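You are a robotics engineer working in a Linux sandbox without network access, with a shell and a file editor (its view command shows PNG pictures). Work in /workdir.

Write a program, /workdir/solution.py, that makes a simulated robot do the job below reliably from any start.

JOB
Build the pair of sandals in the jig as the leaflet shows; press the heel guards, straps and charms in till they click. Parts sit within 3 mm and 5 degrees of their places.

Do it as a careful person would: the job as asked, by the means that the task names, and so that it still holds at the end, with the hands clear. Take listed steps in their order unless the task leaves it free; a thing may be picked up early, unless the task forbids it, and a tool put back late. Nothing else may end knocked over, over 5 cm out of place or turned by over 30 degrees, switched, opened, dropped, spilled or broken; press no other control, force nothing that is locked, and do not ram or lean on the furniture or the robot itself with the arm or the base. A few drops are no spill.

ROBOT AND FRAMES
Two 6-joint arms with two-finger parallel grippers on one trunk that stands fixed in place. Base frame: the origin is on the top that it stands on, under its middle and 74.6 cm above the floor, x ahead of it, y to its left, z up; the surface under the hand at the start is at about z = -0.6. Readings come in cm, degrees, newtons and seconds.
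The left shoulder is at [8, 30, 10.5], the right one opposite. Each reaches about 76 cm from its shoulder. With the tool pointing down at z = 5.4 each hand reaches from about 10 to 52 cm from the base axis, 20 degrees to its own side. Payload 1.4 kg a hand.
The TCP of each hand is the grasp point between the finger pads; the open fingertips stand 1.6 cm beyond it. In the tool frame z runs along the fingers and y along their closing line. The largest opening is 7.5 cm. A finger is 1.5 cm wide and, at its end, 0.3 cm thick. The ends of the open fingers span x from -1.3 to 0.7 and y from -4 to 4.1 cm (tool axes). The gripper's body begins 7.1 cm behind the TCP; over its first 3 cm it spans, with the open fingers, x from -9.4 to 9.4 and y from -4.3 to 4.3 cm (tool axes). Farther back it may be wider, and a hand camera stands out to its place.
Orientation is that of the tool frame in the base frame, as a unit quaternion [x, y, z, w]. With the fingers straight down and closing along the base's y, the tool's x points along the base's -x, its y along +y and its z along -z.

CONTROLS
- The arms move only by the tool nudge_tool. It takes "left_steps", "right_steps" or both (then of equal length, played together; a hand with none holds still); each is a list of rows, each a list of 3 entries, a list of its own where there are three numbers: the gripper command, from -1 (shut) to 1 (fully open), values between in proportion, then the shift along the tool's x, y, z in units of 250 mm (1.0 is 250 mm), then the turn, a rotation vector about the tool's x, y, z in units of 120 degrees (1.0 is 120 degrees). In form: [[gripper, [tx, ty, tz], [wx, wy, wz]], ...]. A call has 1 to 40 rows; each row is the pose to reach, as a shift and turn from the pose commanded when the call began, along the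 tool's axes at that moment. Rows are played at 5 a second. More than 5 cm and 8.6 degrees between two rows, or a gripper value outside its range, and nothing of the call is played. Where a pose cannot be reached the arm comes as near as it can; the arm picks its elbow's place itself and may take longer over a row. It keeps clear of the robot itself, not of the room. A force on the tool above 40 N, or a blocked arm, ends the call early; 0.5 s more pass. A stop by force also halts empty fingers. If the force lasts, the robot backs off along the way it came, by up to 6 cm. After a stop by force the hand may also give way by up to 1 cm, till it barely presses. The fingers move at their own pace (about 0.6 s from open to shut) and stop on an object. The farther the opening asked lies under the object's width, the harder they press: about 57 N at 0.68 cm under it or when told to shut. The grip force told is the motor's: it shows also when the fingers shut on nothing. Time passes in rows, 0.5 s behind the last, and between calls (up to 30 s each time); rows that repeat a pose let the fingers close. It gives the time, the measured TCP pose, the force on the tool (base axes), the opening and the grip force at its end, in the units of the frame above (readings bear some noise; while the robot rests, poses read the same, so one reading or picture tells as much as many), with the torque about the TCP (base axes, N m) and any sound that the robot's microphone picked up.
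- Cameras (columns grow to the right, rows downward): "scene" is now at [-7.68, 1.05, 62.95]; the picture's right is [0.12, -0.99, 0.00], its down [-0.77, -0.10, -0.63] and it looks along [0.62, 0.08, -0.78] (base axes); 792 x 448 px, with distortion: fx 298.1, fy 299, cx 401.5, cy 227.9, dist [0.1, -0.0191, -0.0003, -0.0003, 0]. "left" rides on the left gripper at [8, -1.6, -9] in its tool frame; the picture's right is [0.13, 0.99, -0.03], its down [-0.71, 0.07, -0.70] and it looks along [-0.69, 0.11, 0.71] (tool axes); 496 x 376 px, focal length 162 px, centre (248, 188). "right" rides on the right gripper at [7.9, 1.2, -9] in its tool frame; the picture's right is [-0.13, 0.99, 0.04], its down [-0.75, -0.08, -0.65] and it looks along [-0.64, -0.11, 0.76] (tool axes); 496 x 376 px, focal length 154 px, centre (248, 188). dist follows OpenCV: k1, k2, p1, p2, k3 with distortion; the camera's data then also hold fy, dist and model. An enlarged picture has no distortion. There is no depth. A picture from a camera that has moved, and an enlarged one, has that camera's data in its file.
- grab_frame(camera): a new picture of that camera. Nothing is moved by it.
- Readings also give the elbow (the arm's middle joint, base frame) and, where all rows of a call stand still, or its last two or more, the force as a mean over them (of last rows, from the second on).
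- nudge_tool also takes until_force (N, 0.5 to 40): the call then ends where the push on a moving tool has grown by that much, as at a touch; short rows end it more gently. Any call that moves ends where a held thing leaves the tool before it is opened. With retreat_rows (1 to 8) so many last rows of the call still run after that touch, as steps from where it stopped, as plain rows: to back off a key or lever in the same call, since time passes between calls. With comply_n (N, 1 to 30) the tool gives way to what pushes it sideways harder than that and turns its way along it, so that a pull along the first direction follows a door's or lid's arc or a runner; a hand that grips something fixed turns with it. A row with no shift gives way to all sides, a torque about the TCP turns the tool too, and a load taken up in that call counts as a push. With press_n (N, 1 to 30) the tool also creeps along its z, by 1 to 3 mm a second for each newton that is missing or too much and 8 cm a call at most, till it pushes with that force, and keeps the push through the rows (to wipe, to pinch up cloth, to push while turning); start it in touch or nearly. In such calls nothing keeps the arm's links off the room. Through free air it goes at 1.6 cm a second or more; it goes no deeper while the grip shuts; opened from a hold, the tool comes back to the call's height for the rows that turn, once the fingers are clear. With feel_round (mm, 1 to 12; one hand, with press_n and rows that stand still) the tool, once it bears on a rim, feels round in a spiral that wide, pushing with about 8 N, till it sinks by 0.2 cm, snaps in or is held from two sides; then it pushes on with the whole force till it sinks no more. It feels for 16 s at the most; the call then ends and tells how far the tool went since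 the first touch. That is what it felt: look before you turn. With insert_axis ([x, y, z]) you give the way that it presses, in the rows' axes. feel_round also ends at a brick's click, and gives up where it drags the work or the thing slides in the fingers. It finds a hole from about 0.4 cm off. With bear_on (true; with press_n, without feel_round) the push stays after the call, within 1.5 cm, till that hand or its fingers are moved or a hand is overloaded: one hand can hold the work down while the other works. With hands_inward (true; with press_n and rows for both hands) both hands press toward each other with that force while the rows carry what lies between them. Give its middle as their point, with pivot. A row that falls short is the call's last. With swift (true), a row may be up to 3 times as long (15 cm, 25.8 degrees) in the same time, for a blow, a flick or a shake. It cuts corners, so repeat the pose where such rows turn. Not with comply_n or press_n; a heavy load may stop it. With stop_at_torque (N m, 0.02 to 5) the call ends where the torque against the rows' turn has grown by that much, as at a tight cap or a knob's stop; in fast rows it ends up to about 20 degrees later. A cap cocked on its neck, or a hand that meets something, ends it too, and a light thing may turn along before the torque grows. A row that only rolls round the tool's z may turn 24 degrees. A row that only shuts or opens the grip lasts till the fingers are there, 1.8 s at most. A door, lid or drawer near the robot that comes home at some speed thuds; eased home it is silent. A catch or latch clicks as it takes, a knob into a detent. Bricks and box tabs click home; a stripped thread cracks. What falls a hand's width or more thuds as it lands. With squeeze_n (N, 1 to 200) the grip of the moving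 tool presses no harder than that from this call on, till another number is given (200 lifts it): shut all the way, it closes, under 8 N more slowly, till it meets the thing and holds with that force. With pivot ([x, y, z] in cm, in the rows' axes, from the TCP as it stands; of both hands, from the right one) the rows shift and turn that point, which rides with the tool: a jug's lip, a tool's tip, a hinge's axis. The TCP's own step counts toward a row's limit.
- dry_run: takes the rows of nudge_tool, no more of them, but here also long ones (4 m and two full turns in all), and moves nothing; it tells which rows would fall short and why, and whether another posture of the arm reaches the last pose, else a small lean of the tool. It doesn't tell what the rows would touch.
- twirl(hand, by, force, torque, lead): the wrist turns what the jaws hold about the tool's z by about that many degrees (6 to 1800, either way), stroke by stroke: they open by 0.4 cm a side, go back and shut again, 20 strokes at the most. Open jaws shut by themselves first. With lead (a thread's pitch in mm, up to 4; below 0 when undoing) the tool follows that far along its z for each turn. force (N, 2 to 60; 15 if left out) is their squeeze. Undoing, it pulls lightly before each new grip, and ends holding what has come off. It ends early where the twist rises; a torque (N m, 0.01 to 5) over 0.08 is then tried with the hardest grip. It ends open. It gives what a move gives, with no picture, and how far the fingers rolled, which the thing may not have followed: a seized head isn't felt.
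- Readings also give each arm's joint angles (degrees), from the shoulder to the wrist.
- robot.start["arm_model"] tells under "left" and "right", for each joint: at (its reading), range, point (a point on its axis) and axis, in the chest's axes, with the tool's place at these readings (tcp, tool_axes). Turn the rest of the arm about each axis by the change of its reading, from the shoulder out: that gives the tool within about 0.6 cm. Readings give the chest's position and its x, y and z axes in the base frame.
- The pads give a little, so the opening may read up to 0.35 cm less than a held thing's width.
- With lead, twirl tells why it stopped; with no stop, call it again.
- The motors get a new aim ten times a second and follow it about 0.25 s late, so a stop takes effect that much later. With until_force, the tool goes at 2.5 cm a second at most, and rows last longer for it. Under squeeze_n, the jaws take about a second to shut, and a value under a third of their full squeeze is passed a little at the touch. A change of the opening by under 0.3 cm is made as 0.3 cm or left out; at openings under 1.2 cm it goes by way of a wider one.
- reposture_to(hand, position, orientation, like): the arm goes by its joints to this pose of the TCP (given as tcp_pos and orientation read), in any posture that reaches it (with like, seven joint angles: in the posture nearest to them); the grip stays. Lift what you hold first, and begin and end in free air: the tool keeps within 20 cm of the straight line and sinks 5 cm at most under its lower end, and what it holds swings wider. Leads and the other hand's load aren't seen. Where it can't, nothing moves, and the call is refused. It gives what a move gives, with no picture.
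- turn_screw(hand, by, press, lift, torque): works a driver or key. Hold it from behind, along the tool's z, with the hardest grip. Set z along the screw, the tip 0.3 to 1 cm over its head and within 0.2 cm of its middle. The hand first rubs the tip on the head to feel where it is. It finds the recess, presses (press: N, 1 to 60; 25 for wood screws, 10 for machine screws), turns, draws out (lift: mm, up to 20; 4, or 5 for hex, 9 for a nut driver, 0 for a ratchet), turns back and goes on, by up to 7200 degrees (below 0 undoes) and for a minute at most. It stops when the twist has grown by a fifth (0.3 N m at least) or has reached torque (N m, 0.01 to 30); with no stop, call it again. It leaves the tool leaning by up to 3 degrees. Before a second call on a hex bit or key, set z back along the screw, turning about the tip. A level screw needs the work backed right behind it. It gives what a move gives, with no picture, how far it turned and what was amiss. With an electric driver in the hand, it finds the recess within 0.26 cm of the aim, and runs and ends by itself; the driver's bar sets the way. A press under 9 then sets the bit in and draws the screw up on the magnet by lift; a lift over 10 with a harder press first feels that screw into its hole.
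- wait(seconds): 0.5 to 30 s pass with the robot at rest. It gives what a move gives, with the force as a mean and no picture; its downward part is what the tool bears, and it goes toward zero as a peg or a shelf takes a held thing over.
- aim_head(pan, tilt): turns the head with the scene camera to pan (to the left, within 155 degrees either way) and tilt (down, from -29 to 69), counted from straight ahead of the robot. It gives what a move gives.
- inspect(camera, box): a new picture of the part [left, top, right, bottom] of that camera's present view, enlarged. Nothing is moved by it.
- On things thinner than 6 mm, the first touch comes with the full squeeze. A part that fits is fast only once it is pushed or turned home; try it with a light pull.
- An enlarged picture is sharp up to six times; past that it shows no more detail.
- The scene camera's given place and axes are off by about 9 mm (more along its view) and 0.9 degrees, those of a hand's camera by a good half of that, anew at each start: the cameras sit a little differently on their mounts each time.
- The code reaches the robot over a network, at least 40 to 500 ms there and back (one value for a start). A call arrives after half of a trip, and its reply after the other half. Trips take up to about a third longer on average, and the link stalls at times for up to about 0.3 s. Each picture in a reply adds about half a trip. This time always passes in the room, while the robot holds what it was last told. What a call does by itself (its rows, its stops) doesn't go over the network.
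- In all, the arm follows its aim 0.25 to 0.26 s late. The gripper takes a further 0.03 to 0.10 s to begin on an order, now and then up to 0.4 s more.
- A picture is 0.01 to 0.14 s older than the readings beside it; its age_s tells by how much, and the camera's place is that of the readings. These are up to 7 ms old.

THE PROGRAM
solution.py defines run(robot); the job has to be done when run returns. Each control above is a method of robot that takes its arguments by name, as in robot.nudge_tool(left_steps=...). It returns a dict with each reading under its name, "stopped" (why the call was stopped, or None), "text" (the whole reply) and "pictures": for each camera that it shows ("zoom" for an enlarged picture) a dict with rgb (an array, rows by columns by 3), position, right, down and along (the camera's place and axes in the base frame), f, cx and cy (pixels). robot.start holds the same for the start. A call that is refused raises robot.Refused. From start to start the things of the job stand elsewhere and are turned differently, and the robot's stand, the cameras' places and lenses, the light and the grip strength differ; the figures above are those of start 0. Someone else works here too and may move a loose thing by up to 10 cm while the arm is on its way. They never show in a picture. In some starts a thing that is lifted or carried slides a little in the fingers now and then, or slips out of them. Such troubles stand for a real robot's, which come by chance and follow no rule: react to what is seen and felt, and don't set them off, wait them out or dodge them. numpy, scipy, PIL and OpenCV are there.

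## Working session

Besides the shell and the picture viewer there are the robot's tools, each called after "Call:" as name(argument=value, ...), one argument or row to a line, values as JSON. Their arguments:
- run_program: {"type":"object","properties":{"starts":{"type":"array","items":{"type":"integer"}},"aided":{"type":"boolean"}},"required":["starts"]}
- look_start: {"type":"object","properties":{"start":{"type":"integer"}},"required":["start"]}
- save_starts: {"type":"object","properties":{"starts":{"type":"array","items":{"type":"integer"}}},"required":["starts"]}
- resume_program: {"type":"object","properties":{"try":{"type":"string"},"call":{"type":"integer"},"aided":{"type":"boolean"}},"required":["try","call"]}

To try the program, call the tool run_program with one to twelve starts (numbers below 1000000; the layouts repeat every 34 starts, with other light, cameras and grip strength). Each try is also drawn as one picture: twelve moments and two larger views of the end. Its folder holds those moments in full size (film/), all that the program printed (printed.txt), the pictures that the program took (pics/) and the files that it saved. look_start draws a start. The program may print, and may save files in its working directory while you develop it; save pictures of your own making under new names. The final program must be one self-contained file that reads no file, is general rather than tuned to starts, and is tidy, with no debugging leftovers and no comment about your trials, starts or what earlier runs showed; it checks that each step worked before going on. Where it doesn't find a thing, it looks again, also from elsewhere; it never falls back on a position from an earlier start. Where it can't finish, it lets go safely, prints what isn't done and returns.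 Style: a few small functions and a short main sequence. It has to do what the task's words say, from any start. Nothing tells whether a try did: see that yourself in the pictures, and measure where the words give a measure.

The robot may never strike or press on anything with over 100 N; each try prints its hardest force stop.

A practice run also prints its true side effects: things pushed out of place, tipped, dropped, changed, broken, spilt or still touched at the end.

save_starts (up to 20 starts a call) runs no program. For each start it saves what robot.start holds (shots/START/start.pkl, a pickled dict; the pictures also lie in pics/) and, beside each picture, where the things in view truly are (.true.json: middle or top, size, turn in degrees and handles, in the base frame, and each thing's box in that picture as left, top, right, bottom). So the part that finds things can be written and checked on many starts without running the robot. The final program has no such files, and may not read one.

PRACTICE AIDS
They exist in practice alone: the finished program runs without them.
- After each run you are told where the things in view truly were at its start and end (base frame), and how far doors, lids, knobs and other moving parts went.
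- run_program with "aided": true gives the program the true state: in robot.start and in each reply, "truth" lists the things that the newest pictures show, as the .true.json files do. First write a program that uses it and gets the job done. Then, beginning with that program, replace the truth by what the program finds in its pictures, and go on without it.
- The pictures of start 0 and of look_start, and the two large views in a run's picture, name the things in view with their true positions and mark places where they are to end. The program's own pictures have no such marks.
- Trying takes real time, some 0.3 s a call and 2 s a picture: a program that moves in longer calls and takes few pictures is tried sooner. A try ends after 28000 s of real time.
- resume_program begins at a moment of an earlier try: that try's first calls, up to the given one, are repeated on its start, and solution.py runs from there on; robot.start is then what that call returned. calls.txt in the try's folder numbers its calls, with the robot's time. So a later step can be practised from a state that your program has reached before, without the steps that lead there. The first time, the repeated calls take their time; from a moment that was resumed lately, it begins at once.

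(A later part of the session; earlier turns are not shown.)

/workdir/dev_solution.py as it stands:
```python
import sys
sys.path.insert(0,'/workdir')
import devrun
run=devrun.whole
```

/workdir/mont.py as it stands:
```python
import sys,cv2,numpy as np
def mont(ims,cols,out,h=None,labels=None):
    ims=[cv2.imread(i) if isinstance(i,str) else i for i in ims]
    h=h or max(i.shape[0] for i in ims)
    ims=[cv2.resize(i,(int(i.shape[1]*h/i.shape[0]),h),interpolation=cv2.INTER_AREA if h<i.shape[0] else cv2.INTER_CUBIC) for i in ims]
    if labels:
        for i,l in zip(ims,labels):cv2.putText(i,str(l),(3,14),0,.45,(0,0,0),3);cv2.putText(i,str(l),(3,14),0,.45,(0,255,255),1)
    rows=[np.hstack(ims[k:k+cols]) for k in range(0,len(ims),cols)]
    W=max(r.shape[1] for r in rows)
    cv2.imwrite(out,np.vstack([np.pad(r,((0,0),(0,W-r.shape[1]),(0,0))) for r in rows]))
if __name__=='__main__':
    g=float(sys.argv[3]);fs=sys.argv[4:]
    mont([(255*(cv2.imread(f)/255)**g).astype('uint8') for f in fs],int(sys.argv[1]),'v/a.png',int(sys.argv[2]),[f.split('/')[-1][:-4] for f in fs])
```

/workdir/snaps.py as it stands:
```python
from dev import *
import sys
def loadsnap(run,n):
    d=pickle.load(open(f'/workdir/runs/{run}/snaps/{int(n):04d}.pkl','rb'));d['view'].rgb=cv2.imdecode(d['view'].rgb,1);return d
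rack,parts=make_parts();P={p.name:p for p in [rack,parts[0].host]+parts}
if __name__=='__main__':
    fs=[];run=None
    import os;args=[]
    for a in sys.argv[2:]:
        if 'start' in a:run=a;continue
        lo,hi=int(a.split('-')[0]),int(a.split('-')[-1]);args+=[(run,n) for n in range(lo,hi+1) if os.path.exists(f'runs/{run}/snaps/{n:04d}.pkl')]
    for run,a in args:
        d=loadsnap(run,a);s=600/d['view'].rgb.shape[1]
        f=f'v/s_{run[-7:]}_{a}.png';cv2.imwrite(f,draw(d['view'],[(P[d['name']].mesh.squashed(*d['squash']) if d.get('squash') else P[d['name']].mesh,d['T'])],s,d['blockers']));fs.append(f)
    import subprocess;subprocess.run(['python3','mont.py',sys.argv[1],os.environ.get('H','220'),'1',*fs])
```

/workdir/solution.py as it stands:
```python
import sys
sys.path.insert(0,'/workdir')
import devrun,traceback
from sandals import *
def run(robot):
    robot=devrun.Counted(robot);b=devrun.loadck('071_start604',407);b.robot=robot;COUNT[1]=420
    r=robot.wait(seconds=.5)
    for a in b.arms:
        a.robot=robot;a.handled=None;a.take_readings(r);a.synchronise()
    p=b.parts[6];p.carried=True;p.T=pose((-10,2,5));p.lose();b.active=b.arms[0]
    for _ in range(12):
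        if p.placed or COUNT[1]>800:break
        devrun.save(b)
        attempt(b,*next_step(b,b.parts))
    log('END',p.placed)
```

```bash
cd /workdir && W=170 ./L 075_start604 "travelled\|refit\|settle\|push" | head -40; H=170 python3 snaps.py 7 075_start604 420-470
```

```text
425 look_over [-10. 2.11 .] []
427 rec left footbed .79 [-.11 -.05 -.01 .1 -.09 .23] tilt 56.02 low -.15 
428 rec orange strap .42 [-.1 -. .11 -.14 -.06 1.85] tilt .32 low .02 
428 rec orange strap .42 [-.1 -. .11 -.14 -.06 1.85] tilt .32 low .02 SLANT
430 rec left footbed .76 [.14 .06 -.17 -.3 .11 -.22] tilt 55.98 low -.16 
431 rec orange strap .27 [.14 -.23 .19 -1.69 -5.86 -166.87] tilt 4.52 low -.11 
431 rec orange strap .27 [.14 -.23 .19 -1.69 -5.86 -166.87] tilt 4.52 low -.11 SLANT
433 rec orange strap .45 [-.15 .02 .03 -. .14 1.91] tilt .54 low -.08 
433 rec orange strap .45 [-.15 .02 .03 -. .14 1.91] tilt .54 low -.08 SLANT
435 rec orange strap .68 [-.05 .45 -.18 2.83 1.61 1.9] tilt 3.72 low -.5 
435 aside orange strap left 5.64 None [16.76 -20.98] tilt .0 .0 tool 6.0 6.0 pad [.13 1.42] w 5.6 6.7
441 felt inf 
444 gripped orange strap width 3.29 of 5.6 force 4.7 [.03 . .03 -.02 -. -.07]
446 put orange strap None .03 lean .0 grasp off [.04 -.02 -.25 .14 .55 -.23]
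455 rec orange strap .98 [-.09 .06 -.01 .37 -.12 .05] tilt .39 low -.03 
457 rec left footbed .52 [1.4 .27 -.65 -26.67 -52.25 2.1] tilt 2.74 low 1.21 
457 rec right footbed .58 [-1.2 .52 -1.97 -25.89 -49.34 1.29] tilt .78 low -.03 SLANT
459 rec right footbed .68 [-.11 .13 -.31 .96 1.75 .52] tilt 1.93 low -.37 
461 rec left footbed .71 [.04 .04 -.09 -.11 -.57 -1.07] tilt .58 low -.12 
461 direct left footbed left 2.49 sole [-5. .] tilt .0 .0 tool .0 .0 pad [.25 1.59] w 4.9 6.0
465 felt inf 
469 gripped left footbed width 4.28 of 4.9 force 9.6 [-.03 .15 .13 .33 .04 .04]
471 put left footbed left sole .01 lean .0 grasp off [-.06 . -.13 .16 -.5 .21]
480 depth .46 .56 [.08 .05 -.46 .04 .05 -.01]
485 misfit left footbed .04 .14 .58 clicked False
485 END True
```

View /workdir/v/a.png

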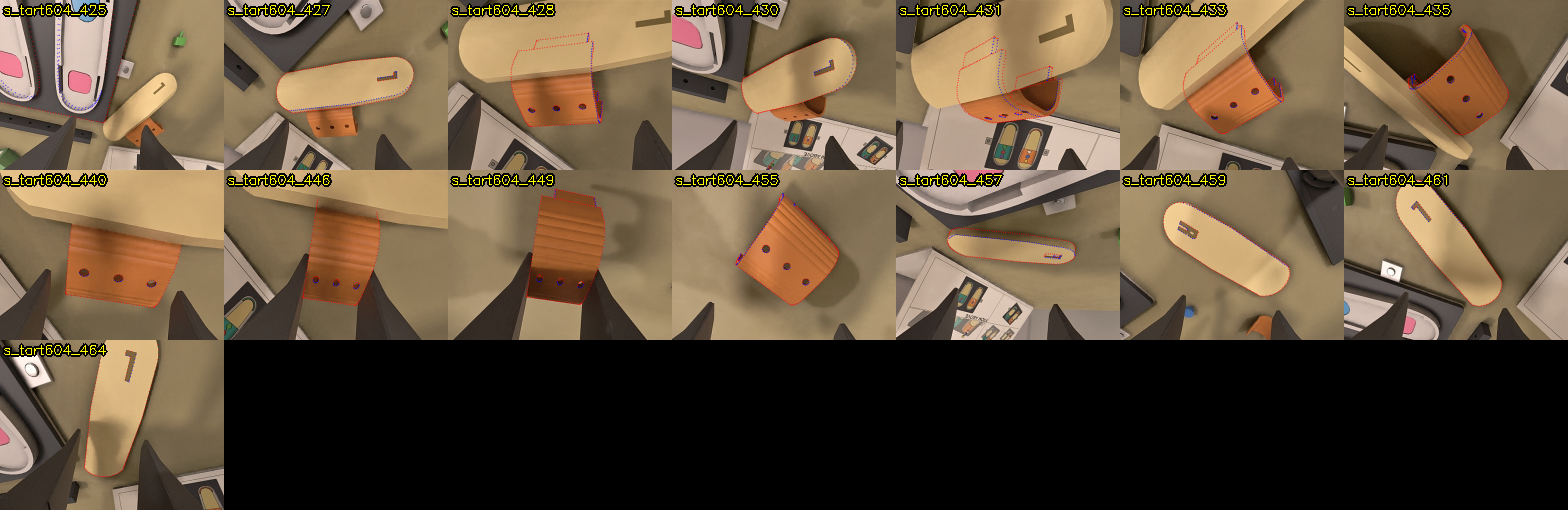

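```bash
cd /workdir && W=150 ./L 071_start607 "travelled\|refit\|settle\|push\|SLANT" | awk '$1>1462&&$1<1530' | head -40; H=170 python3 snaps.py 7 071_start607 1466-1510
```

```text
1470 depth .35 .88 [-.05 -.04 -.35 .36 .26 .12]
1471 depth .65 .88 [.06 -.01 -.65 -.41 .29 .05]
1474 TEXT heard: snap
1479 TROUBLE yellow star the orange strap has left its place
1479 == left sole real 2628 cpu 134
1483 rec yellow star .67 [-.11 .09 .01 .83 .57 -.27] tilt 1.01 low 5.19 
1483 misfit left sole .04 .62 .92 clicked False
1483 TROUBLE left sole no hand gets at the left sole
1486 misfit left sole .07 .38 .55 clicked False
1486 TROUBLE left sole no hand gets at the left sole
1489 misfit left sole .11 .16 .03 clicked False
1489 == yellow star real 2637 cpu 135
1491 rec yellow star .86 [-.03 .17 -.03 -.08 .46 .09] tilt 1.28 low 5.16 
1491 misfit yellow star .29 .0 .18 clicked True
1491 == green diamond real 2638 cpu 136
1493 rec green diamond .77 [.18 -.09 -.28 .1 -.61 .51] tilt 89.85 low -.29 
1493 aside green diamond right 14.45 None [40.9 -23.96] tilt 90.0 47.4 tool 18.0 24.6 pad [-.03 1.35] w 1.37 2.47
1499 felt inf 
1503 gripped green diamond width 1.23 of 1.37 force 57.4 [.01 -.01 .01 -.04 -.02 -.01]
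1505 put green diamond None .35 lean .0 grasp off [.07 .02 -.09 .05 -1.98 1.43]
1513 rec green diamond .9 [.16 .1 .08 -1.12 -1.65 -.59] tilt 49.36 low .06 
1513 direct green diamond right 4.25 strap [5. 1.08] tilt 47.4 .0 tool 41.4 6.0 pad [.04 1.56] w 1.37 2.47
1519 felt .11 
1522 gripped green diamond width 1.23 of 1.37 force 59.6 [.01 .07 . .07 -.09 .11]
1524 put green diamond teal strap .02 lean .0 grasp off [.28 .02 .1 -.01 -1.65 1.32]
```

View /workdir/v/a.png

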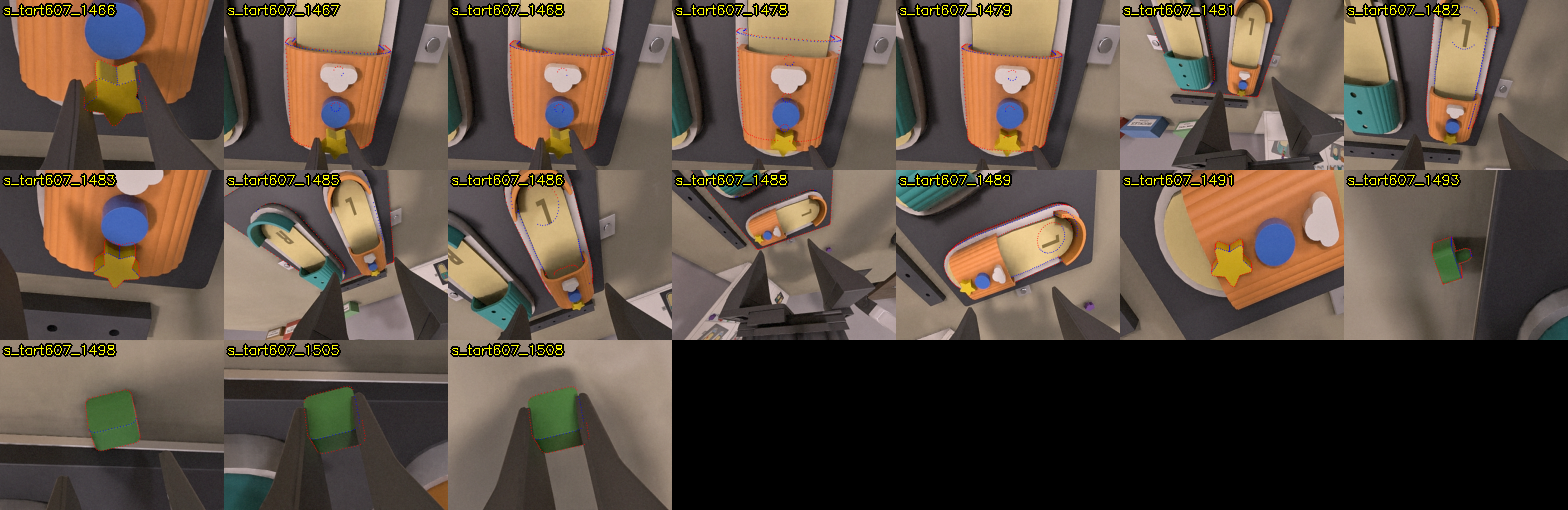

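```bash
cd /workdir && cp dev_solution.py solution.py && rm -rf src_076 && cp -r src src_076 && df -h . | tail -1
```

```text
/dev/vda        252G   35G   47G  43% /
```

Call:
run_program(
  starts=[612,613,614,615,616,618,619,620,621,622,623,624],
)

```text
start 612: the program ran to its end; ended at 2952 s after 1289 calls; force stops 0; side effects: none; picture: runs/076_start612/film.png
truly, at the start (base frame, cm): left-foot sandal sole middle [42.6, -45.7, 0.5], turned -108.0 degrees; round heel cushion middle [41.9, 19.6, -0.2], turned 24.0 degrees; square toe cushion middle [21.4, 4.5, -0.2], turned 162.0 degrees; left-foot footbed middle [20.2, 20.3, -0.1], turned 94.0 degrees; right-foot sandal sole middle [35.5, 40.5, 0.5], turned -61.0 degrees; round heel cushion middle [38.9, -17.7, -0.2], turned -42.0 degrees; square toe cushion middle [46.6, -20.1, -0.2], turned 146.0 degrees; right-foot footbed middle [58.6, -26.1, -0.1], turned 175.0 degrees; orange heel guard middle [33.8, -26.8, 0.5], turned 134.0 degrees; orange sandal strap middle [33.3, 15.5, 1.7], turned 85.0 degrees; yellow star charm middle [21.1, -10.3, 0.1], turned -25.0 degrees; blue ball charm middle [38.1, -14.3, 0.5], turned 117.0 degrees; white cloud charm middle [45.8, 10.0, 0.0], turned 38.0 degrees; teal heel guard middle [15.2, -7.8, 0.5], turned -8.0 degrees; teal sandal strap middle [17.3, -31.9, 1.7], turned -153.0 degrees; purple flower charm middle [60.1, -26.5, 1.0], turned 105.0 degrees
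truly, at the end (base frame, cm): left-foot sandal sole middle [37.6, 1.8, 0.9], turned -88.0 degrees; round heel cushion middle [32.6, -8.3, 1.0], turned 21.0 degrees; left-foot footbed middle [37.8, 1.8, 1.9], turned -89.0 degrees; right-foot sandal sole middle [37.9, -8.2, 0.9], turned -88.0 degrees; right-foot footbed middle [38.0, -8.1, 1.9], turned -88.0 degrees; orange heel guard middle [30.6, 1.6, 2.5], turned -89.0 degrees; orange sandal strap middle [40.6, 1.9, 3.0], turned -89.0 degrees; yellow star charm middle [42.6, 1.9, 5.4], turned -89.0 degrees; blue ball charm middle [40.6, 1.9, 5.4], turned -144.0 degrees; white cloud charm middle [38.8, 1.8, 5.4], turned -89.0 degrees; teal heel guard middle [30.9, -8.4, 2.5], turned -87.0 degrees; teal sandal strap middle [40.9, -8.1, 3.0], turned -88.0 degrees; purple flower charm middle [42.8, -8.0, 5.4], turned -15.0 degrees; red heart charm middle [40.9, -8.1, 5.4], turned -88.0 degrees; green diamond charm middle [39.0, -8.1, 5.4], turned -87.0 degrees

start 613: the program ran to its end; ended at 2284 s after 1053 calls; force stops 0; side effects: none; picture: runs/076_start613/film.png
truly, at the start (base frame, cm): left-foot sandal sole middle [28.3, -39.8, 0.4], turned -111.0 degrees; round heel cushion middle [10.3, 4.8, -0.3], turned 33.0 degrees; square toe cushion middle [25.4, -19.5, -0.3], turned 25.0 degrees; left-foot footbed middle [32.7, 31.8, -0.2], turned -106.0 degrees; right-foot sandal sole middle [32.1, 45.2, 0.4], turned 136.0 degrees; round heel cushion middle [19.5, 23.3, -0.3], turned -7.0 degrees; square toe cushion middle [21.3, -7.4, -0.3], turned 34.0 degrees; right-foot footbed middle [-2.2, -14.2, -0.2], turned 34.0 degrees; orange heel guard middle [40.8, -29.9, 0.4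], turned -48.0 degrees; orange sandal strap middle [34.4, -23.5, 1.6], turned 70.0 degrees; yellow star charm middle [17.5, 13.3, 0.0], turned -158.0 degrees; blue ball charm middle [39.1, -12.4, 0.0], turned -146.0 degrees; white cloud charm middle [29.9, 1.7, 0.3], turned 31.0 degrees; teal heel guard middle [7.5, 17.1, 0.4], turned -176.0 degrees; teal sandal strap middle [45.8, 29.8, 1.6], turned 94.0 degrees; purple flower charm middle [54.3, 4.1, 0.0], turned -1.0 degrees
truly, at the end (base frame, cm): left-foot sandal sole middle [31.7, 8.9, 0.8], turned -97.0 degrees; left-foot footbed middle [31.7, 8.9, 1.8], turned -97.0 degrees; right-foot sandal sole middle [30.4, -1.0, 0.8], turned -97.0 degrees; right-foot footbed middle [30.7, -1.0, 1.8], turned -97.0 degrees; orange heel guard middle [24.7, 9.8, 2.4], turned -97.0 degrees; orange sandal strap middle [34.6, 8.5, 2.9], turned -97.0 degrees; yellow star charm middle [36.5, 8.2, 5.3], turned -170.0 degrees; blue ball charm middle [34.6, 8.5, 5.3], turned 1.0 degrees; white cloud charm middle [32.8, 8.7, 5.3], turned -97.0 degrees; teal heel guard middle [23.4, -0.2, 2.4], turned -96.0 degrees; teal sandal strap middle [33.4, -1.3, 2.9], turned -96.0 degrees; purple flower charm middle [35.3, -1.5, 5.3], turned 50.0 degrees; red heart charm middle [33.4, -1.3, 5.3], turned -97.0 degrees; green diamond charm middle [31.5, -1.1, 5.3], turned 84.0 degrees

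start 614: the program ran to its end; ended at 2800 s after 1236 calls; force stops 0; side effects: none; picture: runs/076_start614/film.png
truly, at the start (base frame, cm): left-foot sandal sole middle [23.2, 21.2, 0.6], turned -83.0 degrees; round heel cushion middle [36.2, -0.4, 0.0], turned -148.0 degrees; square toe cushion middle [11.4, -16.7, 0.0], turned -47.0 degrees; left-foot footbed middle [35.7, 8.7, 0.0], turned -73.0 degrees; right-foot sandal sole middle [47.9, -54.4, 0.6], turned -81.0 degrees; round heel cushion middle [21.4, -41.7, 0.0], turned 3.0 degrees; square toe cushion middle [53.9, -32.5, 0.0], turned -64.0 degrees; right-foot footbed middle [44.6, -40.1, 0.0], turned -57.0 degrees; orange heel guard middle [39.1, -32.0, 0.7], turned 87.0 degrees; orange sandal strap middle [21.5, -18.1, 1.9], turned -150.0 degrees; yellow star charm middle [64.8, -13.4, 0.3], turned -118.0 degrees; blue ball charm middle [13.9, -5.0, 0.3], turned -30.0 degrees; white cloud charm middle [52.0, -5.1, 0.1], turned -73.0 degrees; teal heel guard middle [50.6, -61.1, 0.7], turned 5.0 degrees; teal sandal strap middle [64.7, -33.9, 1.9], turned 170.0 degrees; purple flower charm middle [51.3, -28.6, 0.3], turned -56.0 degrees
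truly, at the end (base frame, cm): left-foot sandal sole middle [39.8, -11.0, 1.0], turned -75.0 degrees; left-foot footbed middle [40.0, -11.1, 2.0], turned -75.0 degrees; right-foot sandal sole middle [42.5, -20.7, 1.0], turned -75.0 degrees; right-foot footbed middle [42.7, -20.7, 2.0], turned -75.0 degrees; orange heel guard middle [33.0, -12.9, 2.6], turned -76.0 degrees; orange sandal strap middle [42.7, -10.3, 3.1], turned -75.0 degrees; yellow star charm middle [44.6, -9.8, 5.5], turned -75.0 degrees; blue ball charm middle [42.7, -10.3, 5.5], turned -78.0 degrees; white cloud charm middle [40.9, -10.8, 5.5], turned -76.0 degrees; teal heel guard middle [35.7, -22.5, 2.6], turned -76.0 degrees; teal sandal strap middle [45.4, -19.9, 3.1], turned -74.0 degrees; purple flower charm middle [47.2, -19.3, 5.5], turned -3.0 degrees; red heart charm middle [45.3, -19.9, 5.5], turned -73.0 degrees; green diamond charm middle [43.5, -20.4, 5.5], turned 106.0 degrees

start 615: the program ran to its end; ended at 2467 s after 1139 calls; force stops 0; side effects: none; picture: runs/076_start615/film.png
truly, at the start (base frame, cm): left-foot sandal sole middle [11.1, -13.1, 0.6], turned 33.0 degrees; round heel cushion middle [33.1, 40.7, 0.0], turned 57.0 degrees; square toe cushion middle [20.6, 32.1, 0.0], turned -78.0 degrees; left-foot footbed middle [39.4, -24.5, 0.0], turned 135.0 degrees; right-foot sandal sole middle [51.9, 46.7, 0.6], turned 104.0 degrees; round heel cushion middle [29.9, -18.4, 0.0], turned 37.0 degrees; square toe cushion middle [24.9, -6.4, 0.0], turned -178.0 degrees; right-foot footbed middle [47.4, 33.3, 0.0], turned -130.0 degrees; orange heel guard middle [22.3, 23.9, 0.7], turned 96.0 degrees; orange sandal strap middle [14.5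, 13.1, 1.9], turned 38.0 degrees; yellow star charm middle [31.3, 1.5, 0.7], turned 135.0 degrees; blue ball charm middle [36.3, 24.5, 0.3], turned 8.0 degrees; white cloud charm middle [60.9, 27.9, 0.1], turned -163.0 degrees; teal heel guard middle [24.6, -22.2, 0.7], turned 132.0 degrees; teal sandal strap middle [44.4, 23.2, 1.9], turned 25.0 degrees; purple flower charm middle [43.8, 6.0, 0.7], turned 177.0 degrees
truly, at the end (base frame, cm): left-foot sandal sole middle [38.6, 11.0, 1.0], turned -120.0 degrees; round heel cushion middle [33.9, 13.6, 1.2], turned 60.0 degrees; left-foot footbed middle [38.7, 10.9, 2.0], turned -120.0 degrees; right-foot sandal sole middle [33.4, 2.3, 1.0], turned -120.0 degrees; right-foot footbed middle [33.6, 2.2, 2.0], turned -121.0 degrees; orange heel guard middle [32.5, 14.5, 2.6], turned -120.0 degrees; orange sandal strap middle [41.2, 9.4, 3.1], turned -120.0 degrees; yellow star charm middle [42.9, 8.5, 5.5], turned -50.0 degrees; blue ball charm middle [41.2, 9.4, 5.5], turned 58.0 degrees; white cloud charm middle [39.6, 10.3, 5.5], turned -120.0 degrees; teal heel guard middle [27.3, 5.9, 2.6], turned -120.0 degrees; teal sandal strap middle [36.0, 0.8, 3.1], turned -121.0 degrees; purple flower charm middle [37.6, -0.2, 5.5], turned 95.0 degrees; red heart charm middle [36.0, 0.8, 5.5], turned -121.0 degrees; green diamond charm middle [34.4, 1.8, 5.5], turned 60.0 degrees; packet of price tickets middle [34.5, -54.4, 1.8], turned -100.0 degrees

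start 616: the program ran to its end; ended at 2992 s after 1336 calls; force stops 0; side effects: none; picture: runs/076_start616/film.png
truly, at the start (base frame, cm): left-foot sandal sole middle [12.6, 65.4, 0.8], turned -110.0 degrees; round heel cushion middle [9.6, 46.0, 0.1], turned -167.0 degrees; square toe cushion middle [19.8, 31.9, 0.1], turned 76.0 degrees; left-foot footbed middle [20.4, -2.2, 0.2], turned 96.0 degrees; right-foot sandal sole middle [44.4, 2.7, 0.8], turned 6.0 degrees; round heel cushion middle [15.7, 34.5, 0.1], turned -12.0 degrees; square toe cushion middle [58.6, 22.3, 0.1], turned 51.0 degrees; right-foot footbed middle [27.5, 50.7, 0.2], turned -76.0 degrees; orange heel guard middle [26.2, 9.9, 0.8], turned 117.0 degrees; orange sandal strap middle [34.6, 70.9, 2.1], turned -45.0 degrees; yellow star charm middle [34.7, 2.6, 0.5], turned -114.0 degrees; blue ball charm middle [33.0, 59.7, 0.5], turned 49.0 degrees; white cloud charm middle [45.7, 35.0, 0.3], turned -69.0 degrees; teal heel guard middle [56.4, 33.5, 0.8], turned -140.0 degrees; teal sandal strap middle [13.0, 19.0, 2.1], turned 49.0 degrees; purple flower charm middle [52.2, 14.5, 0.5], turned 28.0 degrees
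truly, at the end (base frame, cm): left-foot sandal sole middle [34.4, 31.8, 1.2], turned -84.0 degrees; left-foot footbed middle [34.6, 31.8, 2.2], turned -84.0 degrees; right-foot sandal sole middle [35.6, 21.7, 1.2], turned -83.0 degrees; square toe cushion middle [38.8, 22.1, 1.3], turned -82.0 degrees; right-foot footbed middle [35.8, 21.7, 2.2], turned -83.0 degrees; orange heel guard middle [27.4, 31.0, 2.8], turned -84.0 degrees; orange sandal strap middle [37.4, 32.0, 3.3], turned -83.0 degrees; yellow star charm middle [39.2, 32.3, 5.7], turned 60.0 degrees; blue ball charm middle [37.4, 32.0, 5.7], turned -43.0 degrees; white cloud charm middle [35.6, 31.9, 5.7], turned -83.0 degrees; teal heel guard middle [28.6, 20.9, 2.8], turned -82.0 degrees; teal sandal strap middle [38.5, 22.1, 3.3], turned -82.0 degrees; purple flower charm middle [40.4, 22.4, 5.7], turned 62.0 degrees; red heart charm middle [38.5, 22.1, 5.7], turned -82.0 degrees; green diamond charm middle [36.7, 21.9, 5.7], turned 97.0 degrees

start 618: the program ran to its end; ended at 2861 s after 1173 calls; force stops 1, the hardest at 40 N; side effects: none; picture: runs/076_start618/film.png
truly, at the start (base frame, cm): left-foot sandal sole middle [42.9, 46.2, 0.4], turned -106.0 degrees; round heel cushion middle [29.2, 19.8, -0.3], turned -80.0 degrees; square toe cushion middle [34.0, 15.5, -0.3], turned 101.0 degrees; left-foot footbed middle [26.0, -31.7, -0.2], turned 111.0 degrees; right-foot sandal sole middle [50.3, -40.9, 0.4], turned 116.0 degrees; round heel cushion middle [10.3, 11.8, -0.3], turned -117.0 degrees; square toe cushion middle [20.0, -18.1, -0.3], turned -13.0 degrees; right-foot footbed middle [23.9, 28.6, -0.2], turned -86.0 degrees; orange heel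 guard middle [15.6, 8.5, 0.4], turned 111.0 degrees; orange sandal strap middle [38.4, 24.5, 1.6], turned -131.0 degrees; yellow star charm middle [49.3, 17.2, 0.0], turned 16.0 degrees; blue ball charm middle [56.3, -4.5, 0.0], turned 10.0 degrees; white cloud charm middle [36.1, -19.2, -0.1], turned -69.0 degrees; teal heel guard middle [18.6, -3.3, 0.4], turned 111.0 degrees; teal sandal strap middle [42.8, -19.6, 1.6], turned 34.0 degrees; purple flower charm middle [58.5, -19.0, 0.0], turned 174.0 degrees
truly, at the end (base frame, cm): left-foot sandal sole middle [37.9, 7.8, 0.8], turned -89.0 degrees; round heel cushion middle [32.8, -2.4, 0.9], turned -81.0 degrees; square toe cushion middle [41.2, 7.9, 0.9], turned 89.0 degrees; left-foot footbed middle [38.1, 7.7, 1.8], turned -89.0 degrees; right-foot sandal sole middle [38.1, -2.3, 0.8], turned -89.0 degrees; right-foot footbed middle [38.4, -2.3, 1.8], turned -89.0 degrees; orange heel guard middle [30.9, 7.7, 2.3], turned -88.0 degrees; orange sandal strap middle [40.9, 7.8, 2.8], turned -89.0 degrees; yellow star charm middle [42.9, 7.9, 5.3], turned -16.0 degrees; blue ball charm middle [40.9, 7.8, 5.3], turned 6.0 degrees; white cloud charm middle [39.1, 7.8, 5.3], turned -89.0 degrees; teal heel guard middle [31.1, -2.4, 2.3], turned -88.0 degrees; teal sandal strap middle [41.2, -2.2, 2.8], turned -89.0 degrees; purple flower charm middle [43.0, -2.2, 5.3], turned 126.0 degrees; red heart charm middle [41.1, -2.2, 5.3], turned -90.0 degrees; green diamond charm middle [39.3, -2.3, 5.3], turned 179.0 degrees

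start 619: the program ran to its end; ended at 2184 s after 1046 calls; force stops 0; side effects: none; picture: runs/076_start619/film.png
truly, at the start (base frame, cm): left-foot sandal sole middle [29.0, 44.7, 0.3], turned 100.0 degrees; round heel cushion middle [23.6, -0.7, -0.4], turned 90.0 degrees; square toe cushion middle [17.6, 22.0, -0.4], turned -73.0 degrees; left-foot footbed middle [20.5, 35.2, -0.3], turned -113.0 degrees; right-foot sandal sole middle [38.3, -39.3, 0.3], turned 128.0 degrees; round heel cushion middle [21.3, -27.7, -0.4], turned 146.0 degrees; square toe cushion middle [25.6, -15.0, -0.4], turned -42.0 degrees; right-foot footbed middle [38.4, -20.1, -0.3], turned -78.0 degrees; orange heel guard middle [14.5, -5.2, 0.3], turned -178.0 degrees; orange sandal strap middle [32.0, 24.3, 1.6], turned 178.0 degrees; yellow star charm middle [18.6, 17.5, 0.0], turned -152.0 degrees; blue ball charm middle [24.0, 20.9, 0.0], turned 92.0 degrees; white cloud charm middle [42.0, -18.4, 0.7], turned -133.0 degrees; teal heel guard middle [19.0, 10.6, 0.3], turned -50.0 degrees; teal sandal strap middle [52.1, -23.1, 1.6], turned -21.0 degrees; purple flower charm middle [46.2, -11.2, 0.0], turned -169.0 degrees
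truly, at the end (base frame, cm): left-foot sandal sole middle [35.3, 10.4, 0.7], turned -86.0 degrees; left-foot footbed middle [35.5, 10.4, 1.7], turned -85.0 degrees; right-foot sandal sole middle [36.1, 0.4, 0.7], turned -86.0 degrees; right-foot footbed middle [36.3, 0.3, 1.7], turned -86.0 degrees; orange heel guard middle [28.3, 9.9, 2.3], turned -86.0 degrees; orange sandal strap middle [38.3, 10.6, 2.8], turned -86.0 degrees; yellow star charm middle [40.2, 10.7, 5.2], turned -157.0 degrees; blue ball charm middle [38.3, 10.6, 5.2], turned 68.0 degrees; white cloud charm middle [36.5, 10.5, 5.2], turned -86.0 degrees; teal heel guard middle [29.1, -0.1, 2.3], turned -87.0 degrees; teal sandal strap middle [39.1, 0.6, 2.8], turned -85.0 degrees; purple flower charm middle [41.0, 0.7, 5.2], turned -155.0 degrees; red heart charm middle [39.1, 0.6, 5.2], turned -85.0 degrees; green diamond charm middle [37.2, 0.5, 5.2], turned -87.0 degrees

start 620: the program ran to its end; ended at 2782 s after 1284 calls; force stops 0; side effects: none; picture: runs/076_start620/film.png
truly, at the start (base frame, cm): left-foot sandal sole middle [22.4, -30.5, 0.7], turned 135.0 degrees; round heel cushion middle [15.5, 31.9, 0.1], turned -112.0 degrees; square toe cushion middle [44.9, 35.6, 0.1], turned -55.0 degrees; left-foot footbed middle [18.7, 1.1, 0.1], turned -117.0 degrees; right-foot sandal sole middle [40.1, 60.1, 0.7], turned 119.0 degrees; round heel cushion middle [19.2, 21.3, 0.1], turned 69.0 degrees; square toe cushion middle [21.4, 14.7, 0.1], turned 76.0 degrees; right-foot footbed middle [22.4, 49.1, 0.1], turned 130.0 degrees; orange heel guard middle [23.1, 9.7, 0.7], turned 17.0 degrees; orange sandal strap middle [40.6, 49.0, 2.0], turned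 -16.0 degrees; yellow star charm middle [37.3, 0.9, 0.4], turned -57.0 degrees; blue ball charm middle [45.6, -9.5, 0.4], turned 124.0 degrees; white cloud charm middle [53.6, -1.3, 0.2], turned -40.0 degrees; teal heel guard middle [20.1, 37.7, 0.7], turned -113.0 degrees; teal sandal strap middle [63.6, 13.2, 2.0], turned -75.0 degrees; purple flower charm middle [37.1, 23.6, 0.8], turned -68.0 degrees
truly, at the end (base frame, cm): left-foot sandal sole middle [39.5, 21.3, 1.1], turned -99.0 degrees; square toe cushion middle [41.1, 10.9, 1.3], turned -99.0 degrees; left-foot footbed middle [39.7, 21.2, 2.1], turned -99.0 degrees; right-foot sandal sole middle [37.9, 11.3, 1.1], turned -99.0 degrees; right-foot footbed middle [38.1, 11.4, 2.1], turned -99.0 degrees; orange heel guard middle [32.6, 22.3, 2.7], turned -99.0 degrees; orange sandal strap middle [42.5, 20.8, 3.2], turned -99.0 degrees; yellow star charm middle [44.5, 20.5, 5.6], turned -99.0 degrees; blue ball charm middle [42.5, 20.8, 5.6], turned 166.0 degrees; white cloud charm middle [40.7, 21.1, 5.6], turned -100.0 degrees; teal heel guard middle [30.9, 12.5, 2.7], turned -98.0 degrees; teal sandal strap middle [40.9, 10.9, 3.2], turned -99.0 degrees; purple flower charm middle [42.7, 10.6, 5.6], turned -172.0 degrees; red heart charm middle [40.8, 10.9, 5.6], turned -100.0 degrees; green diamond charm middle [39.0, 11.2, 5.6], turned 171.0 degrees

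start 621: the program ran to its end; ended at 3234 s after 1424 calls; force stops 0; side effects: none; picture: runs/076_start621/film.png
truly, at the start (base frame, cm): left-foot sandal sole middle [55.0, -31.1, 0.1], turned 17.0 degrees; round heel cushion middle [17.7, 13.9, -0.6], turned -138.0 degrees; square toe cushion middle [20.5, -1.0, -0.6], turned 65.0 degrees; left-foot footbed middle [13.6, 46.0, -0.5], turned 169.0 degrees; right-foot sandal sole middle [31.0, 36.7, 0.1], turned -87.0 degrees; round heel cushion middle [43.3, -22.3, -0.6], turned 76.0 degrees; square toe cushion middle [14.6, 30.7, -0.6], turned 31.0 degrees; right-foot footbed middle [23.1, -20.5, -0.5], turned -113.0 degrees; orange heel guard middle [60.6, 7.4, 0.1], turned 147.0 degrees; orange sandal strap middle [39.1, 29.7, 1.3], turned -164.0 degrees; yellow star charm middle [26.6, -6.0, -0.3], turned 94.0 degrees; blue ball charm middle [38.1, 4.9, 0.1], turned 149.0 degrees; white cloud charm middle [47.7, 17.2, -0.4], turned -130.0 degrees; teal heel guard middle [59.5, -11.3, 0.1], turned 14.0 degrees; teal sandal strap middle [20.5, -37.0, 1.3], turned 93.0 degrees; red heart charm middle [61.5, -5.0, -0.2], turned -64.0 degrees
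truly, at the end (base frame, cm): left-foot sandal sole middle [36.1, 14.5, 0.5], turned -79.0 degrees; left-foot footbed middle [36.3, 14.5, 1.5], turned -79.0 degrees; right-foot sandal sole middle [38.2, 4.6, 0.5], turned -78.0 degrees; right-foot footbed middle [38.3, 4.6, 1.5], turned -78.0 degrees; orange heel guard middle [29.2, 13.0, 2.1], turned -80.0 degrees; orange sandal strap middle [39.0, 15.0, 2.6], turned -78.0 degrees; yellow star charm middle [40.8, 15.4, 5.0], turned 67.0 degrees; blue ball charm middle [39.0, 15.0, 5.0], turned -159.0 degrees; white cloud charm middle [37.3, 14.7, 5.0], turned -79.0 degrees; teal heel guard middle [31.3, 3.2, 2.1], turned -77.0 degrees; teal sandal strap middle [41.1, 5.2, 2.6], turned -78.0 degrees; purple flower charm middle [43.0, 5.7, 5.0], turned -5.0 degrees; red heart charm middle [41.1, 5.2, 5.0], turned -78.0 degrees; green diamond charm middle [39.3, 4.8, 5.0], turned -166.0 degrees; leaflet middle [53.6, 49.7, 12.3], turned -86.0 degrees

start 622: the program ran to its end; ended at 2167 s after 1069 calls; force stops 0; side effects: none; picture: runs/076_start622/film.png
truly, at the start (base frame, cm): left-foot sandal sole middle [45.5, 10.8, 0.3], turned -69.0 degrees; square toe cushion middle [26.9, 4.7, -0.3], turned -105.0 degrees; left-foot footbed middle [21.2, -5.6, -0.3], turned 23.0 degrees; right-foot sandal sole middle [-1.5, 61.5, 0.3], turned -18.0 degrees; round heel cushion middle [7.0, 46.6, -0.3], turned 73.0 degrees; square toe cushion middle [19.7, 16.0, -0.3], turned -38.0 degrees; right-foot footbed middle [29.0, 64.8, -0.3], turned 45.0 degrees; orange heel guard middle [35.0, -6.6, 0.3], turned 116.0 degrees; orange sandal strap middle [13.0, 51.2, 1.6], turned 98.0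 degrees; yellow star charm middle [29.6, 16.6, 0.0], turned 15.0 degrees; blue ball charm middle [32.2, 52.0, 0.0], turned 124.0 degrees; white cloud charm middle [25.1, 18.0, 0.0], turned -37.0 degrees; teal heel guard middle [53.5, 35.7, 0.3], turned 2.0 degrees; teal sandal strap middle [56.1, -3.4, 1.6], turned -118.0 degrees; purple flower charm middle [33.4, 39.4, 0.4], turned -19.0 degrees; red heart charm middle [45.3, 43.4, 0.0], turned 123.0 degrees
truly, at the end (base frame, cm): left-foot sandal sole middle [27.2, 36.8, 0.7], turned -77.0 degrees; left-foot footbed middle [27.4, 36.8, 1.7], turned -77.0 degrees; right-foot sandal sole middle [29.5, 27.1, 0.7], turned -77.0 degrees; right-foot footbed middle [29.6, 27.1, 1.7], turned -77.0 degrees; orange heel guard middle [20.4, 35.1, 2.3], turned -76.0 degrees; orange sandal strap middle [30.1, 37.4, 2.8], turned -76.0 degrees; yellow star charm middle [32.0, 38.0, 5.2], turned -5.0 degrees; blue ball charm middle [30.1, 37.4, 5.2], turned 31.0 degrees; white cloud charm middle [28.4, 37.0, 5.2], turned -75.0 degrees; teal heel guard middle [22.6, 25.5, 2.3], turned -76.0 degrees; teal sandal strap middle [32.4, 27.8, 2.8], turned -78.0 degrees; purple flower charm middle [34.2, 28.2, 5.2], turned 144.0 degrees; red heart charm middle [32.4, 27.8, 5.2], turned -77.0 degrees; green diamond charm middle [30.5, 27.4, 5.2], turned -78.0 degrees

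start 623: the program ran to its end; ended at 4453 s after 2390 calls; force stops 0; side effects: none; picture: runs/076_start623/film.png
truly, at the start (base frame, cm): left-foot sandal sole middle [23.8, -26.5, 0.3], turned -165.0 degrees; round heel cushion middle [22.6, 21.4, -0.4], turned 46.0 degrees; square toe cushion middle [40.9, 34.1, -0.4], turned -26.0 degrees; left-foot footbed middle [36.1, 49.4, -0.3], turned -81.0 degrees; right-foot sandal sole middle [41.8, 62.0, 0.3], turned 85.0 degrees; round heel cushion middle [20.1, 4.2, -0.4], turned 12.0 degrees; square toe cushion middle [18.2, 25.1, -0.4], turned 176.0 degrees; right-foot footbed middle [34.5, -11.9, -0.3], turned 0.0 degrees; orange heel guard middle [22.6, 38.1, 0.3], turned 20.0 degrees; orange sandal strap middle [55.8, 32.4, 1.5], turned 31.0 degrees; yellow star charm middle [65.4, 7.2, -0.1], turned 85.0 degrees; blue ball charm middle [54.8, 25.6, -0.1], turned -77.0 degrees; white cloud charm middle [25.4, 30.5, -0.2], turned 95.0 degrees; teal heel guard middle [62.0, 3.2, 0.3], turned 102.0 degrees; teal sandal strap middle [47.1, -11.7, 1.5], turned -162.0 degrees; purple flower charm middle [46.3, 10.4, 0.3], turned -11.0 degrees
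truly, at the end (base frame, cm): left-foot sandal sole middle [42.6, 21.4, 0.7], turned -102.0 degrees; square toe cushion middle [43.7, 10.9, 0.8], turned -102.0 degrees; left-foot footbed middle [42.8, 21.4, 1.7], turned -102.0 degrees; right-foot sandal sole middle [40.5, 11.5, 0.7], turned -102.0 degrees; right-foot footbed middle [40.7, 11.4, 1.7], turned -102.0 degrees; orange heel guard middle [35.7, 22.8, 2.3], turned -101.0 degrees; orange sandal strap middle [45.5, 20.7, 2.8], turned -102.0 degrees; yellow star charm middle [38.4, -32.6, -0.1], turned 133.0 degrees; blue ball charm middle [10.4, 19.2, -2.3], turned -22.0 degrees; white cloud charm middle [43.8, 21.1, 5.2], turned -102.0 degrees; teal heel guard middle [33.6, 13.0, 2.3], turned -102.0 degrees; teal sandal strap middle [43.4, 10.9, 2.8], turned -102.0 degrees; purple flower charm middle [17.7, 57.5, -0.1], turned -31.0 degrees; red heart charm middle [20.0, 20.0, 0.0], turned -61.0 degrees; green diamond charm middle [34.9, 2.3, -0.1], turned 145.0 degrees
Stopped: the blue ball charm is not in sight. Not fitted: blue ball charm, yellow star charm, green diamond charm, red heart charm, purple flower charm.

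start 624: the program ran to its end; ended at 2613 s after 1081 calls; force stops 0; side effects: none; picture: runs/076_start624/film.png
truly, at the start (base frame, cm): left-foot sandal sole middle [28.8, -40.9, 0.7], turned -141.0 degrees; round heel cushion middle [28.5, 23.0, 0.0], turned -136.0 degrees; square toe cushion middle [22.0, 52.5, 0.0], turned -118.0 degrees; left-foot footbed middle [30.5, 31.7, 0.1], turned -83.0 degrees; right-foot sandal sole middle [35.9, 39.8, 0.7], turned -90.0 degrees; round heel cushion middle [60.8, 0.7, 0.0], turned -154.0 degrees; square toe cushion middle [13.6, 1.4, 0.0], turned -151.0 degrees; right-foot footbed middle [27.6, -22.8, 0.1], turned -46.0 degrees; orange heel guard middle [60.8, 8.1, 0.7], turned 174.0 degrees; orange sandal strap middle [42.8, 20.2, 1.9], turned 66.0 degrees; yellow star charm middle [20.6, -2.9, 0.3], turned -5.0 degrees; blue ball charm middle [35.5, -0.9, 0.7], turned -11.0 degrees; white cloud charm middle [31.7, -20.7, 1.1], turned 102.0 degrees; teal heel guard middle [57.0, -22.4, 0.7], turned -76.0 degrees; teal sandal strap middle [51.7, -14.8, 1.9], turned -125.0 degrees; purple flower charm middle [37.2, 14.6, 0.3], turned 87.0 degrees
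truly, at the end (base frame, cm): left-foot sandal sole middle [35.2, 7.4, 1.1], turned -91.0 degrees; left-foot footbed middle [35.4, 7.3, 2.1], turned -91.0 degrees; right-foot sandal sole middle [35.2, -2.6, 1.1], turned -91.0 degrees; round heel cushion middle [29.8, 7.4, 1.2], turned -152.0 degrees; right-foot footbed middle [35.3, -2.5, 2.1], turned -91.0 degrees; orange heel guard middle [28.1, 7.5, 2.7], turned -91.0 degrees; orange sandal strap middle [38.2, 7.3, 3.2], turned -91.0 degrees; yellow star charm middle [40.1, 7.3, 5.6], turned -19.0 degrees; blue ball charm middle [38.2, 7.3, 5.6], turned -68.0 degrees; white cloud charm middle [36.3, 7.3, 5.6], turned -92.0 degrees; teal heel guard middle [28.2, -2.4, 2.7], turned -92.0 degrees; teal sandal strap middle [38.2, -2.6, 3.2], turned -91.0 degrees; purple flower charm middle [40.1, -2.7, 5.6], turned -165.0 degrees; red heart charm middle [38.2, -2.6, 5.6], turned -91.0 degrees; green diamond charm middle [36.3, -2.6, 5.6], turned -1.0 degrees
```

```bash
cd /workdir; cp solution_066.py solution.py; ./R 076 | cut -c1-330; grep -n "blue ball" runs/076_start623/log.txt | grep -v "options\|look_over" | head -24 | cut -c1-190
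```

```text
612 1289 O|gdia a|lsol D<moved@147><gone@153>lD.m||||||lfoo aD<drop@363>llllD<moved@413>aa<sit@447>D.m|pflo a||ogua aaD..mmF|lfoo m|ogua aaD.mm|lfoo m|tgua aD..mmF|rfoo m|tgua aaD.mm|rfoo mm||tstr aD...mm|wclo a<moved@1035>a.D.....m|||||
613 1053 O|wclo a|gdia a|bbal a|pflo a||||lsqu D.mmm||||rhea a|rfoo a<sit@491>D.m||lfoo mmm|tgua aaD.mm|rfoo m|||wclo a...D...m|bbal D....m||||
614 1236 O|rhea a|wclo a|ysta a|||||||gdia a||rfoo D.mmm|ogua aD...<entry@583>|lfoo m|ogua D..mmF|lfoo m|ogua aaD..mm|lfoo m|tgua aD.mmF|rfoo m|tgua aaD.mm|rfoo m|||wclo a.D.m|bbal D....m||||
615 1139 O|ysta a|rhea a|pflo a||||||rsqu D<moved@374><gone@384>lD.m|||ogua aaD..mmF|lfoo m|ogua aa<sit@609>laD.mm|lfoo m||rfoo m|ostr D...mm|tstr D.....mm|wclo aaa<moved@899>a.D.m||ysta D...m|gdia D.......m||pflo D.....m
616 1336 O|rrou <gone@131>|wclo l<gone@143>S|pflo a|tgua a|rsqu aa|||||rrou <gone@397>lllD.m||||ogua aD.mmF|lfoo m|ogua aaD.mm|lfoo m|tgua aaD..mmF|rfoo m|tgua aaD.mm|rfoo m|||wclo aa...D...m||ysta D....m||rhea aa<drop@1175>la<miss@1197>aaa.D.m|
618 1173 O|rhea a|ysta a|bbal a|gdia a|pflo a<moved@236><gone@245>l<nohand@249><nohand@252><nohand@256><nohand@259><nohand@263><nohand@267><nohand@270><nohand@273><nohand@277><nohand@280><nohand@283><nohand@287><nohand@290><nohand@293><nohand@297><nohand@300><nohand@304><nohand@308><nohand@311><nohand@314>SS<purple flower charm 
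619 1046 O|pflo a||||||||wclo a||ogua a<sit@426>laD.mm|lfoo m|tgua aaD.mmF|rfoo m|tgua aaD..mm|rfoo m||tstr aD<moved@733>D.mm|wclo a...D..m|||gdia a<moved@902>aD.m||
620 1284 O|pflo a|wclo a<moved@149>a|tstr a||||||||rfoo aD<drop@484>lm|ogua aD.mmF|lfoo mm|ogua aaD.mm|lfoo m|tgua aaD.mmF|rfoo m|tgua aaD.mm|rfoo mm|||wclo aaa.D..m|bbal a<moved@1011>D....mm||gdia aaD....m||
621 1424 O|lfoo ll|wclo |pflo llll|bbal a|wclo a|rhea a|ogua a||||lsqu D...m|||pflo a|||ogua aD...<entry@623>l|lfoo m|ogua aD..mmF|lfoo m|ogua aaD...mm|lfoo mm|tgua aaD...mmF|rfoo m|tgua aaD.mm|rfoo m|||wclo a...D.m|||||pflo D...m
622 1069 O|rrou |pflo a|rhea a|gdia a|tgua a|||||rrou <gone@327>lllSD.m||lfoo aD.mmm|rfoo D.mmm|ogua aD.mmF|lfoo m|ogua aaD.mm|lfoo m||rfoo m|||wclo aa.D..m|||||
623 2390 O|pflo a|bbal a|tgua a<sit@193>la<sit@211>la<sit@227>la|ysta a<e fingers do not get down to the yellow star charm@266>a<miss@284>Sa||rsol aaD..m||lsqu D<moved@473>D.mm||||||lfoo m|tgua aaD.mmF|rfoo m|tgua aaD.mm|rfoo m||tstr D<sit@906>laaD.mm|wclo aa.D.m|bbal <gone@1087>l37<unseen@1241>l36<unseen@1394>l36<gone@1557><uns
624 1081 O|bbal a|rhea a|gdia a|ogua a|lrou Sa||||||||wclo a||ogua aD...<entry@567>|lfoo m|ogua D.mmF|lfoo m|ogua aaD.mm|lfoo m||rfoo m|||wclo a...D...m|||||
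41:121 177s  recognise blue ball charm -> blue ball charm 0.96 [ 0.07 -0.41  0.41  0.75  0.55 -0.57] tilt 1.53 low 0.24 
65:158 247s == blue ball charm real 213 cpu 23
66:158 247s  aside blue ball charm left 12.83 None [ 21.57 -25.45] tilt 0.0 0.0 tool 6.0 6.0 pad [0.06 1.29] w 1.56 2.66
67:162 257s   refit blue ball charm 0.93 [-0.02  0.54 -0.08 -0.75 -0.29 -0.31]
73:169 276s  gripped blue ball charm width 1.4 of 1.56 force 47.5 [-0.03 -0.03 -0.03 -0.14  0.08  0.02]
74:171 278s   refit blue ball charm 0.95 [ 0.08 -0.01  0.    0.06  0.47 -0.12]
75:171 278s  put blue ball charm None 0.02 lean 0.0 grasp off [ 0.13 -0.02  0.02  0.04 -0.58 -0.24]
77:175 293s   refit blue ball charm 0.96 [-0.02  0.01 -0.02  1.35  0.94 -0.12]
78:181 306s  recognise blue ball charm -> blue ball charm 0.93 [ 0.01 -0.09 -0.05  0.56 -0.47 -0.2 ] tilt 0.74 low -0.05 
680:1078 2250s == blue ball charm real 1866 cpu 101
681:1081 2261s  recognise blue ball charm -> blue ball charm -0.0 [-0.15 -0.99 -0.15  0.42 -0.72 -1.16] tilt 0.83 low -0.15 
682:1084 2265s  recognise blue ball charm -> blue ball charm -0.0 [ 0.29 -2.31 -1.37 -2.38 -0.98  2.44] tilt 2.58 low -1.37 
683:1087 2275s  recognise blue ball charm -> blue ball charm -0.0 [0.74 0.72 0.59 7.12 0.64 2.88] tilt 7.15 low 0.58 
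684:1087 2275s TROUBLE blue ball charm the blue ball charm is not where it was seen
764:1241 2510s TROUBLE blue ball charm the blue ball charm is not in sight
842:1394 2747s TROUBLE blue ball charm the blue ball charm is not in sight
921:1552 3000s  recognise blue ball charm -> blue ball charm 0.39 [ -0.68   1.67   1.43 -37.82 -84.51  41.7 ] tilt 89.99 low 1.36 
922:1552 3000s  recognise blue ball charm -> blue ball charm 0.39 [ -0.68   1.67   1.43 -37.82 -84.51  41.7 ] tilt 89.99 low 1.36 SLANT
923:1552 3000s  half_hidden blue ball charm 0.32 [ -0.77   4.04  -0.04 -41.69 -84.29  37.66]
925:1554 3006s  recognise blue ball charm -> blue ball charm 0.2 [   0.62   -0.39   -0.16 -169.45  -18.48    3.89] tilt 9.67 low -0.07 
927:1557 3017s  recognise blue ball charm -> blue ball charm 0.19 [  0.99   1.18   0.65 -85.55 -22.85 -38.61] tilt 93.49 low 0.53 
928:1557 3017s TROUBLE blue ball charm the blue ball charm is not where it was seen
929:1557 3017s TROUBLE blue ball charm the blue ball charm is not in sight
934:1564 3040s  recognise blue ball charm -> blue ball charm 0.41 [  -0.11   -0.34    1.2   -93.36   59.23 -106.07] tilt 90.69 low 1.12 
```

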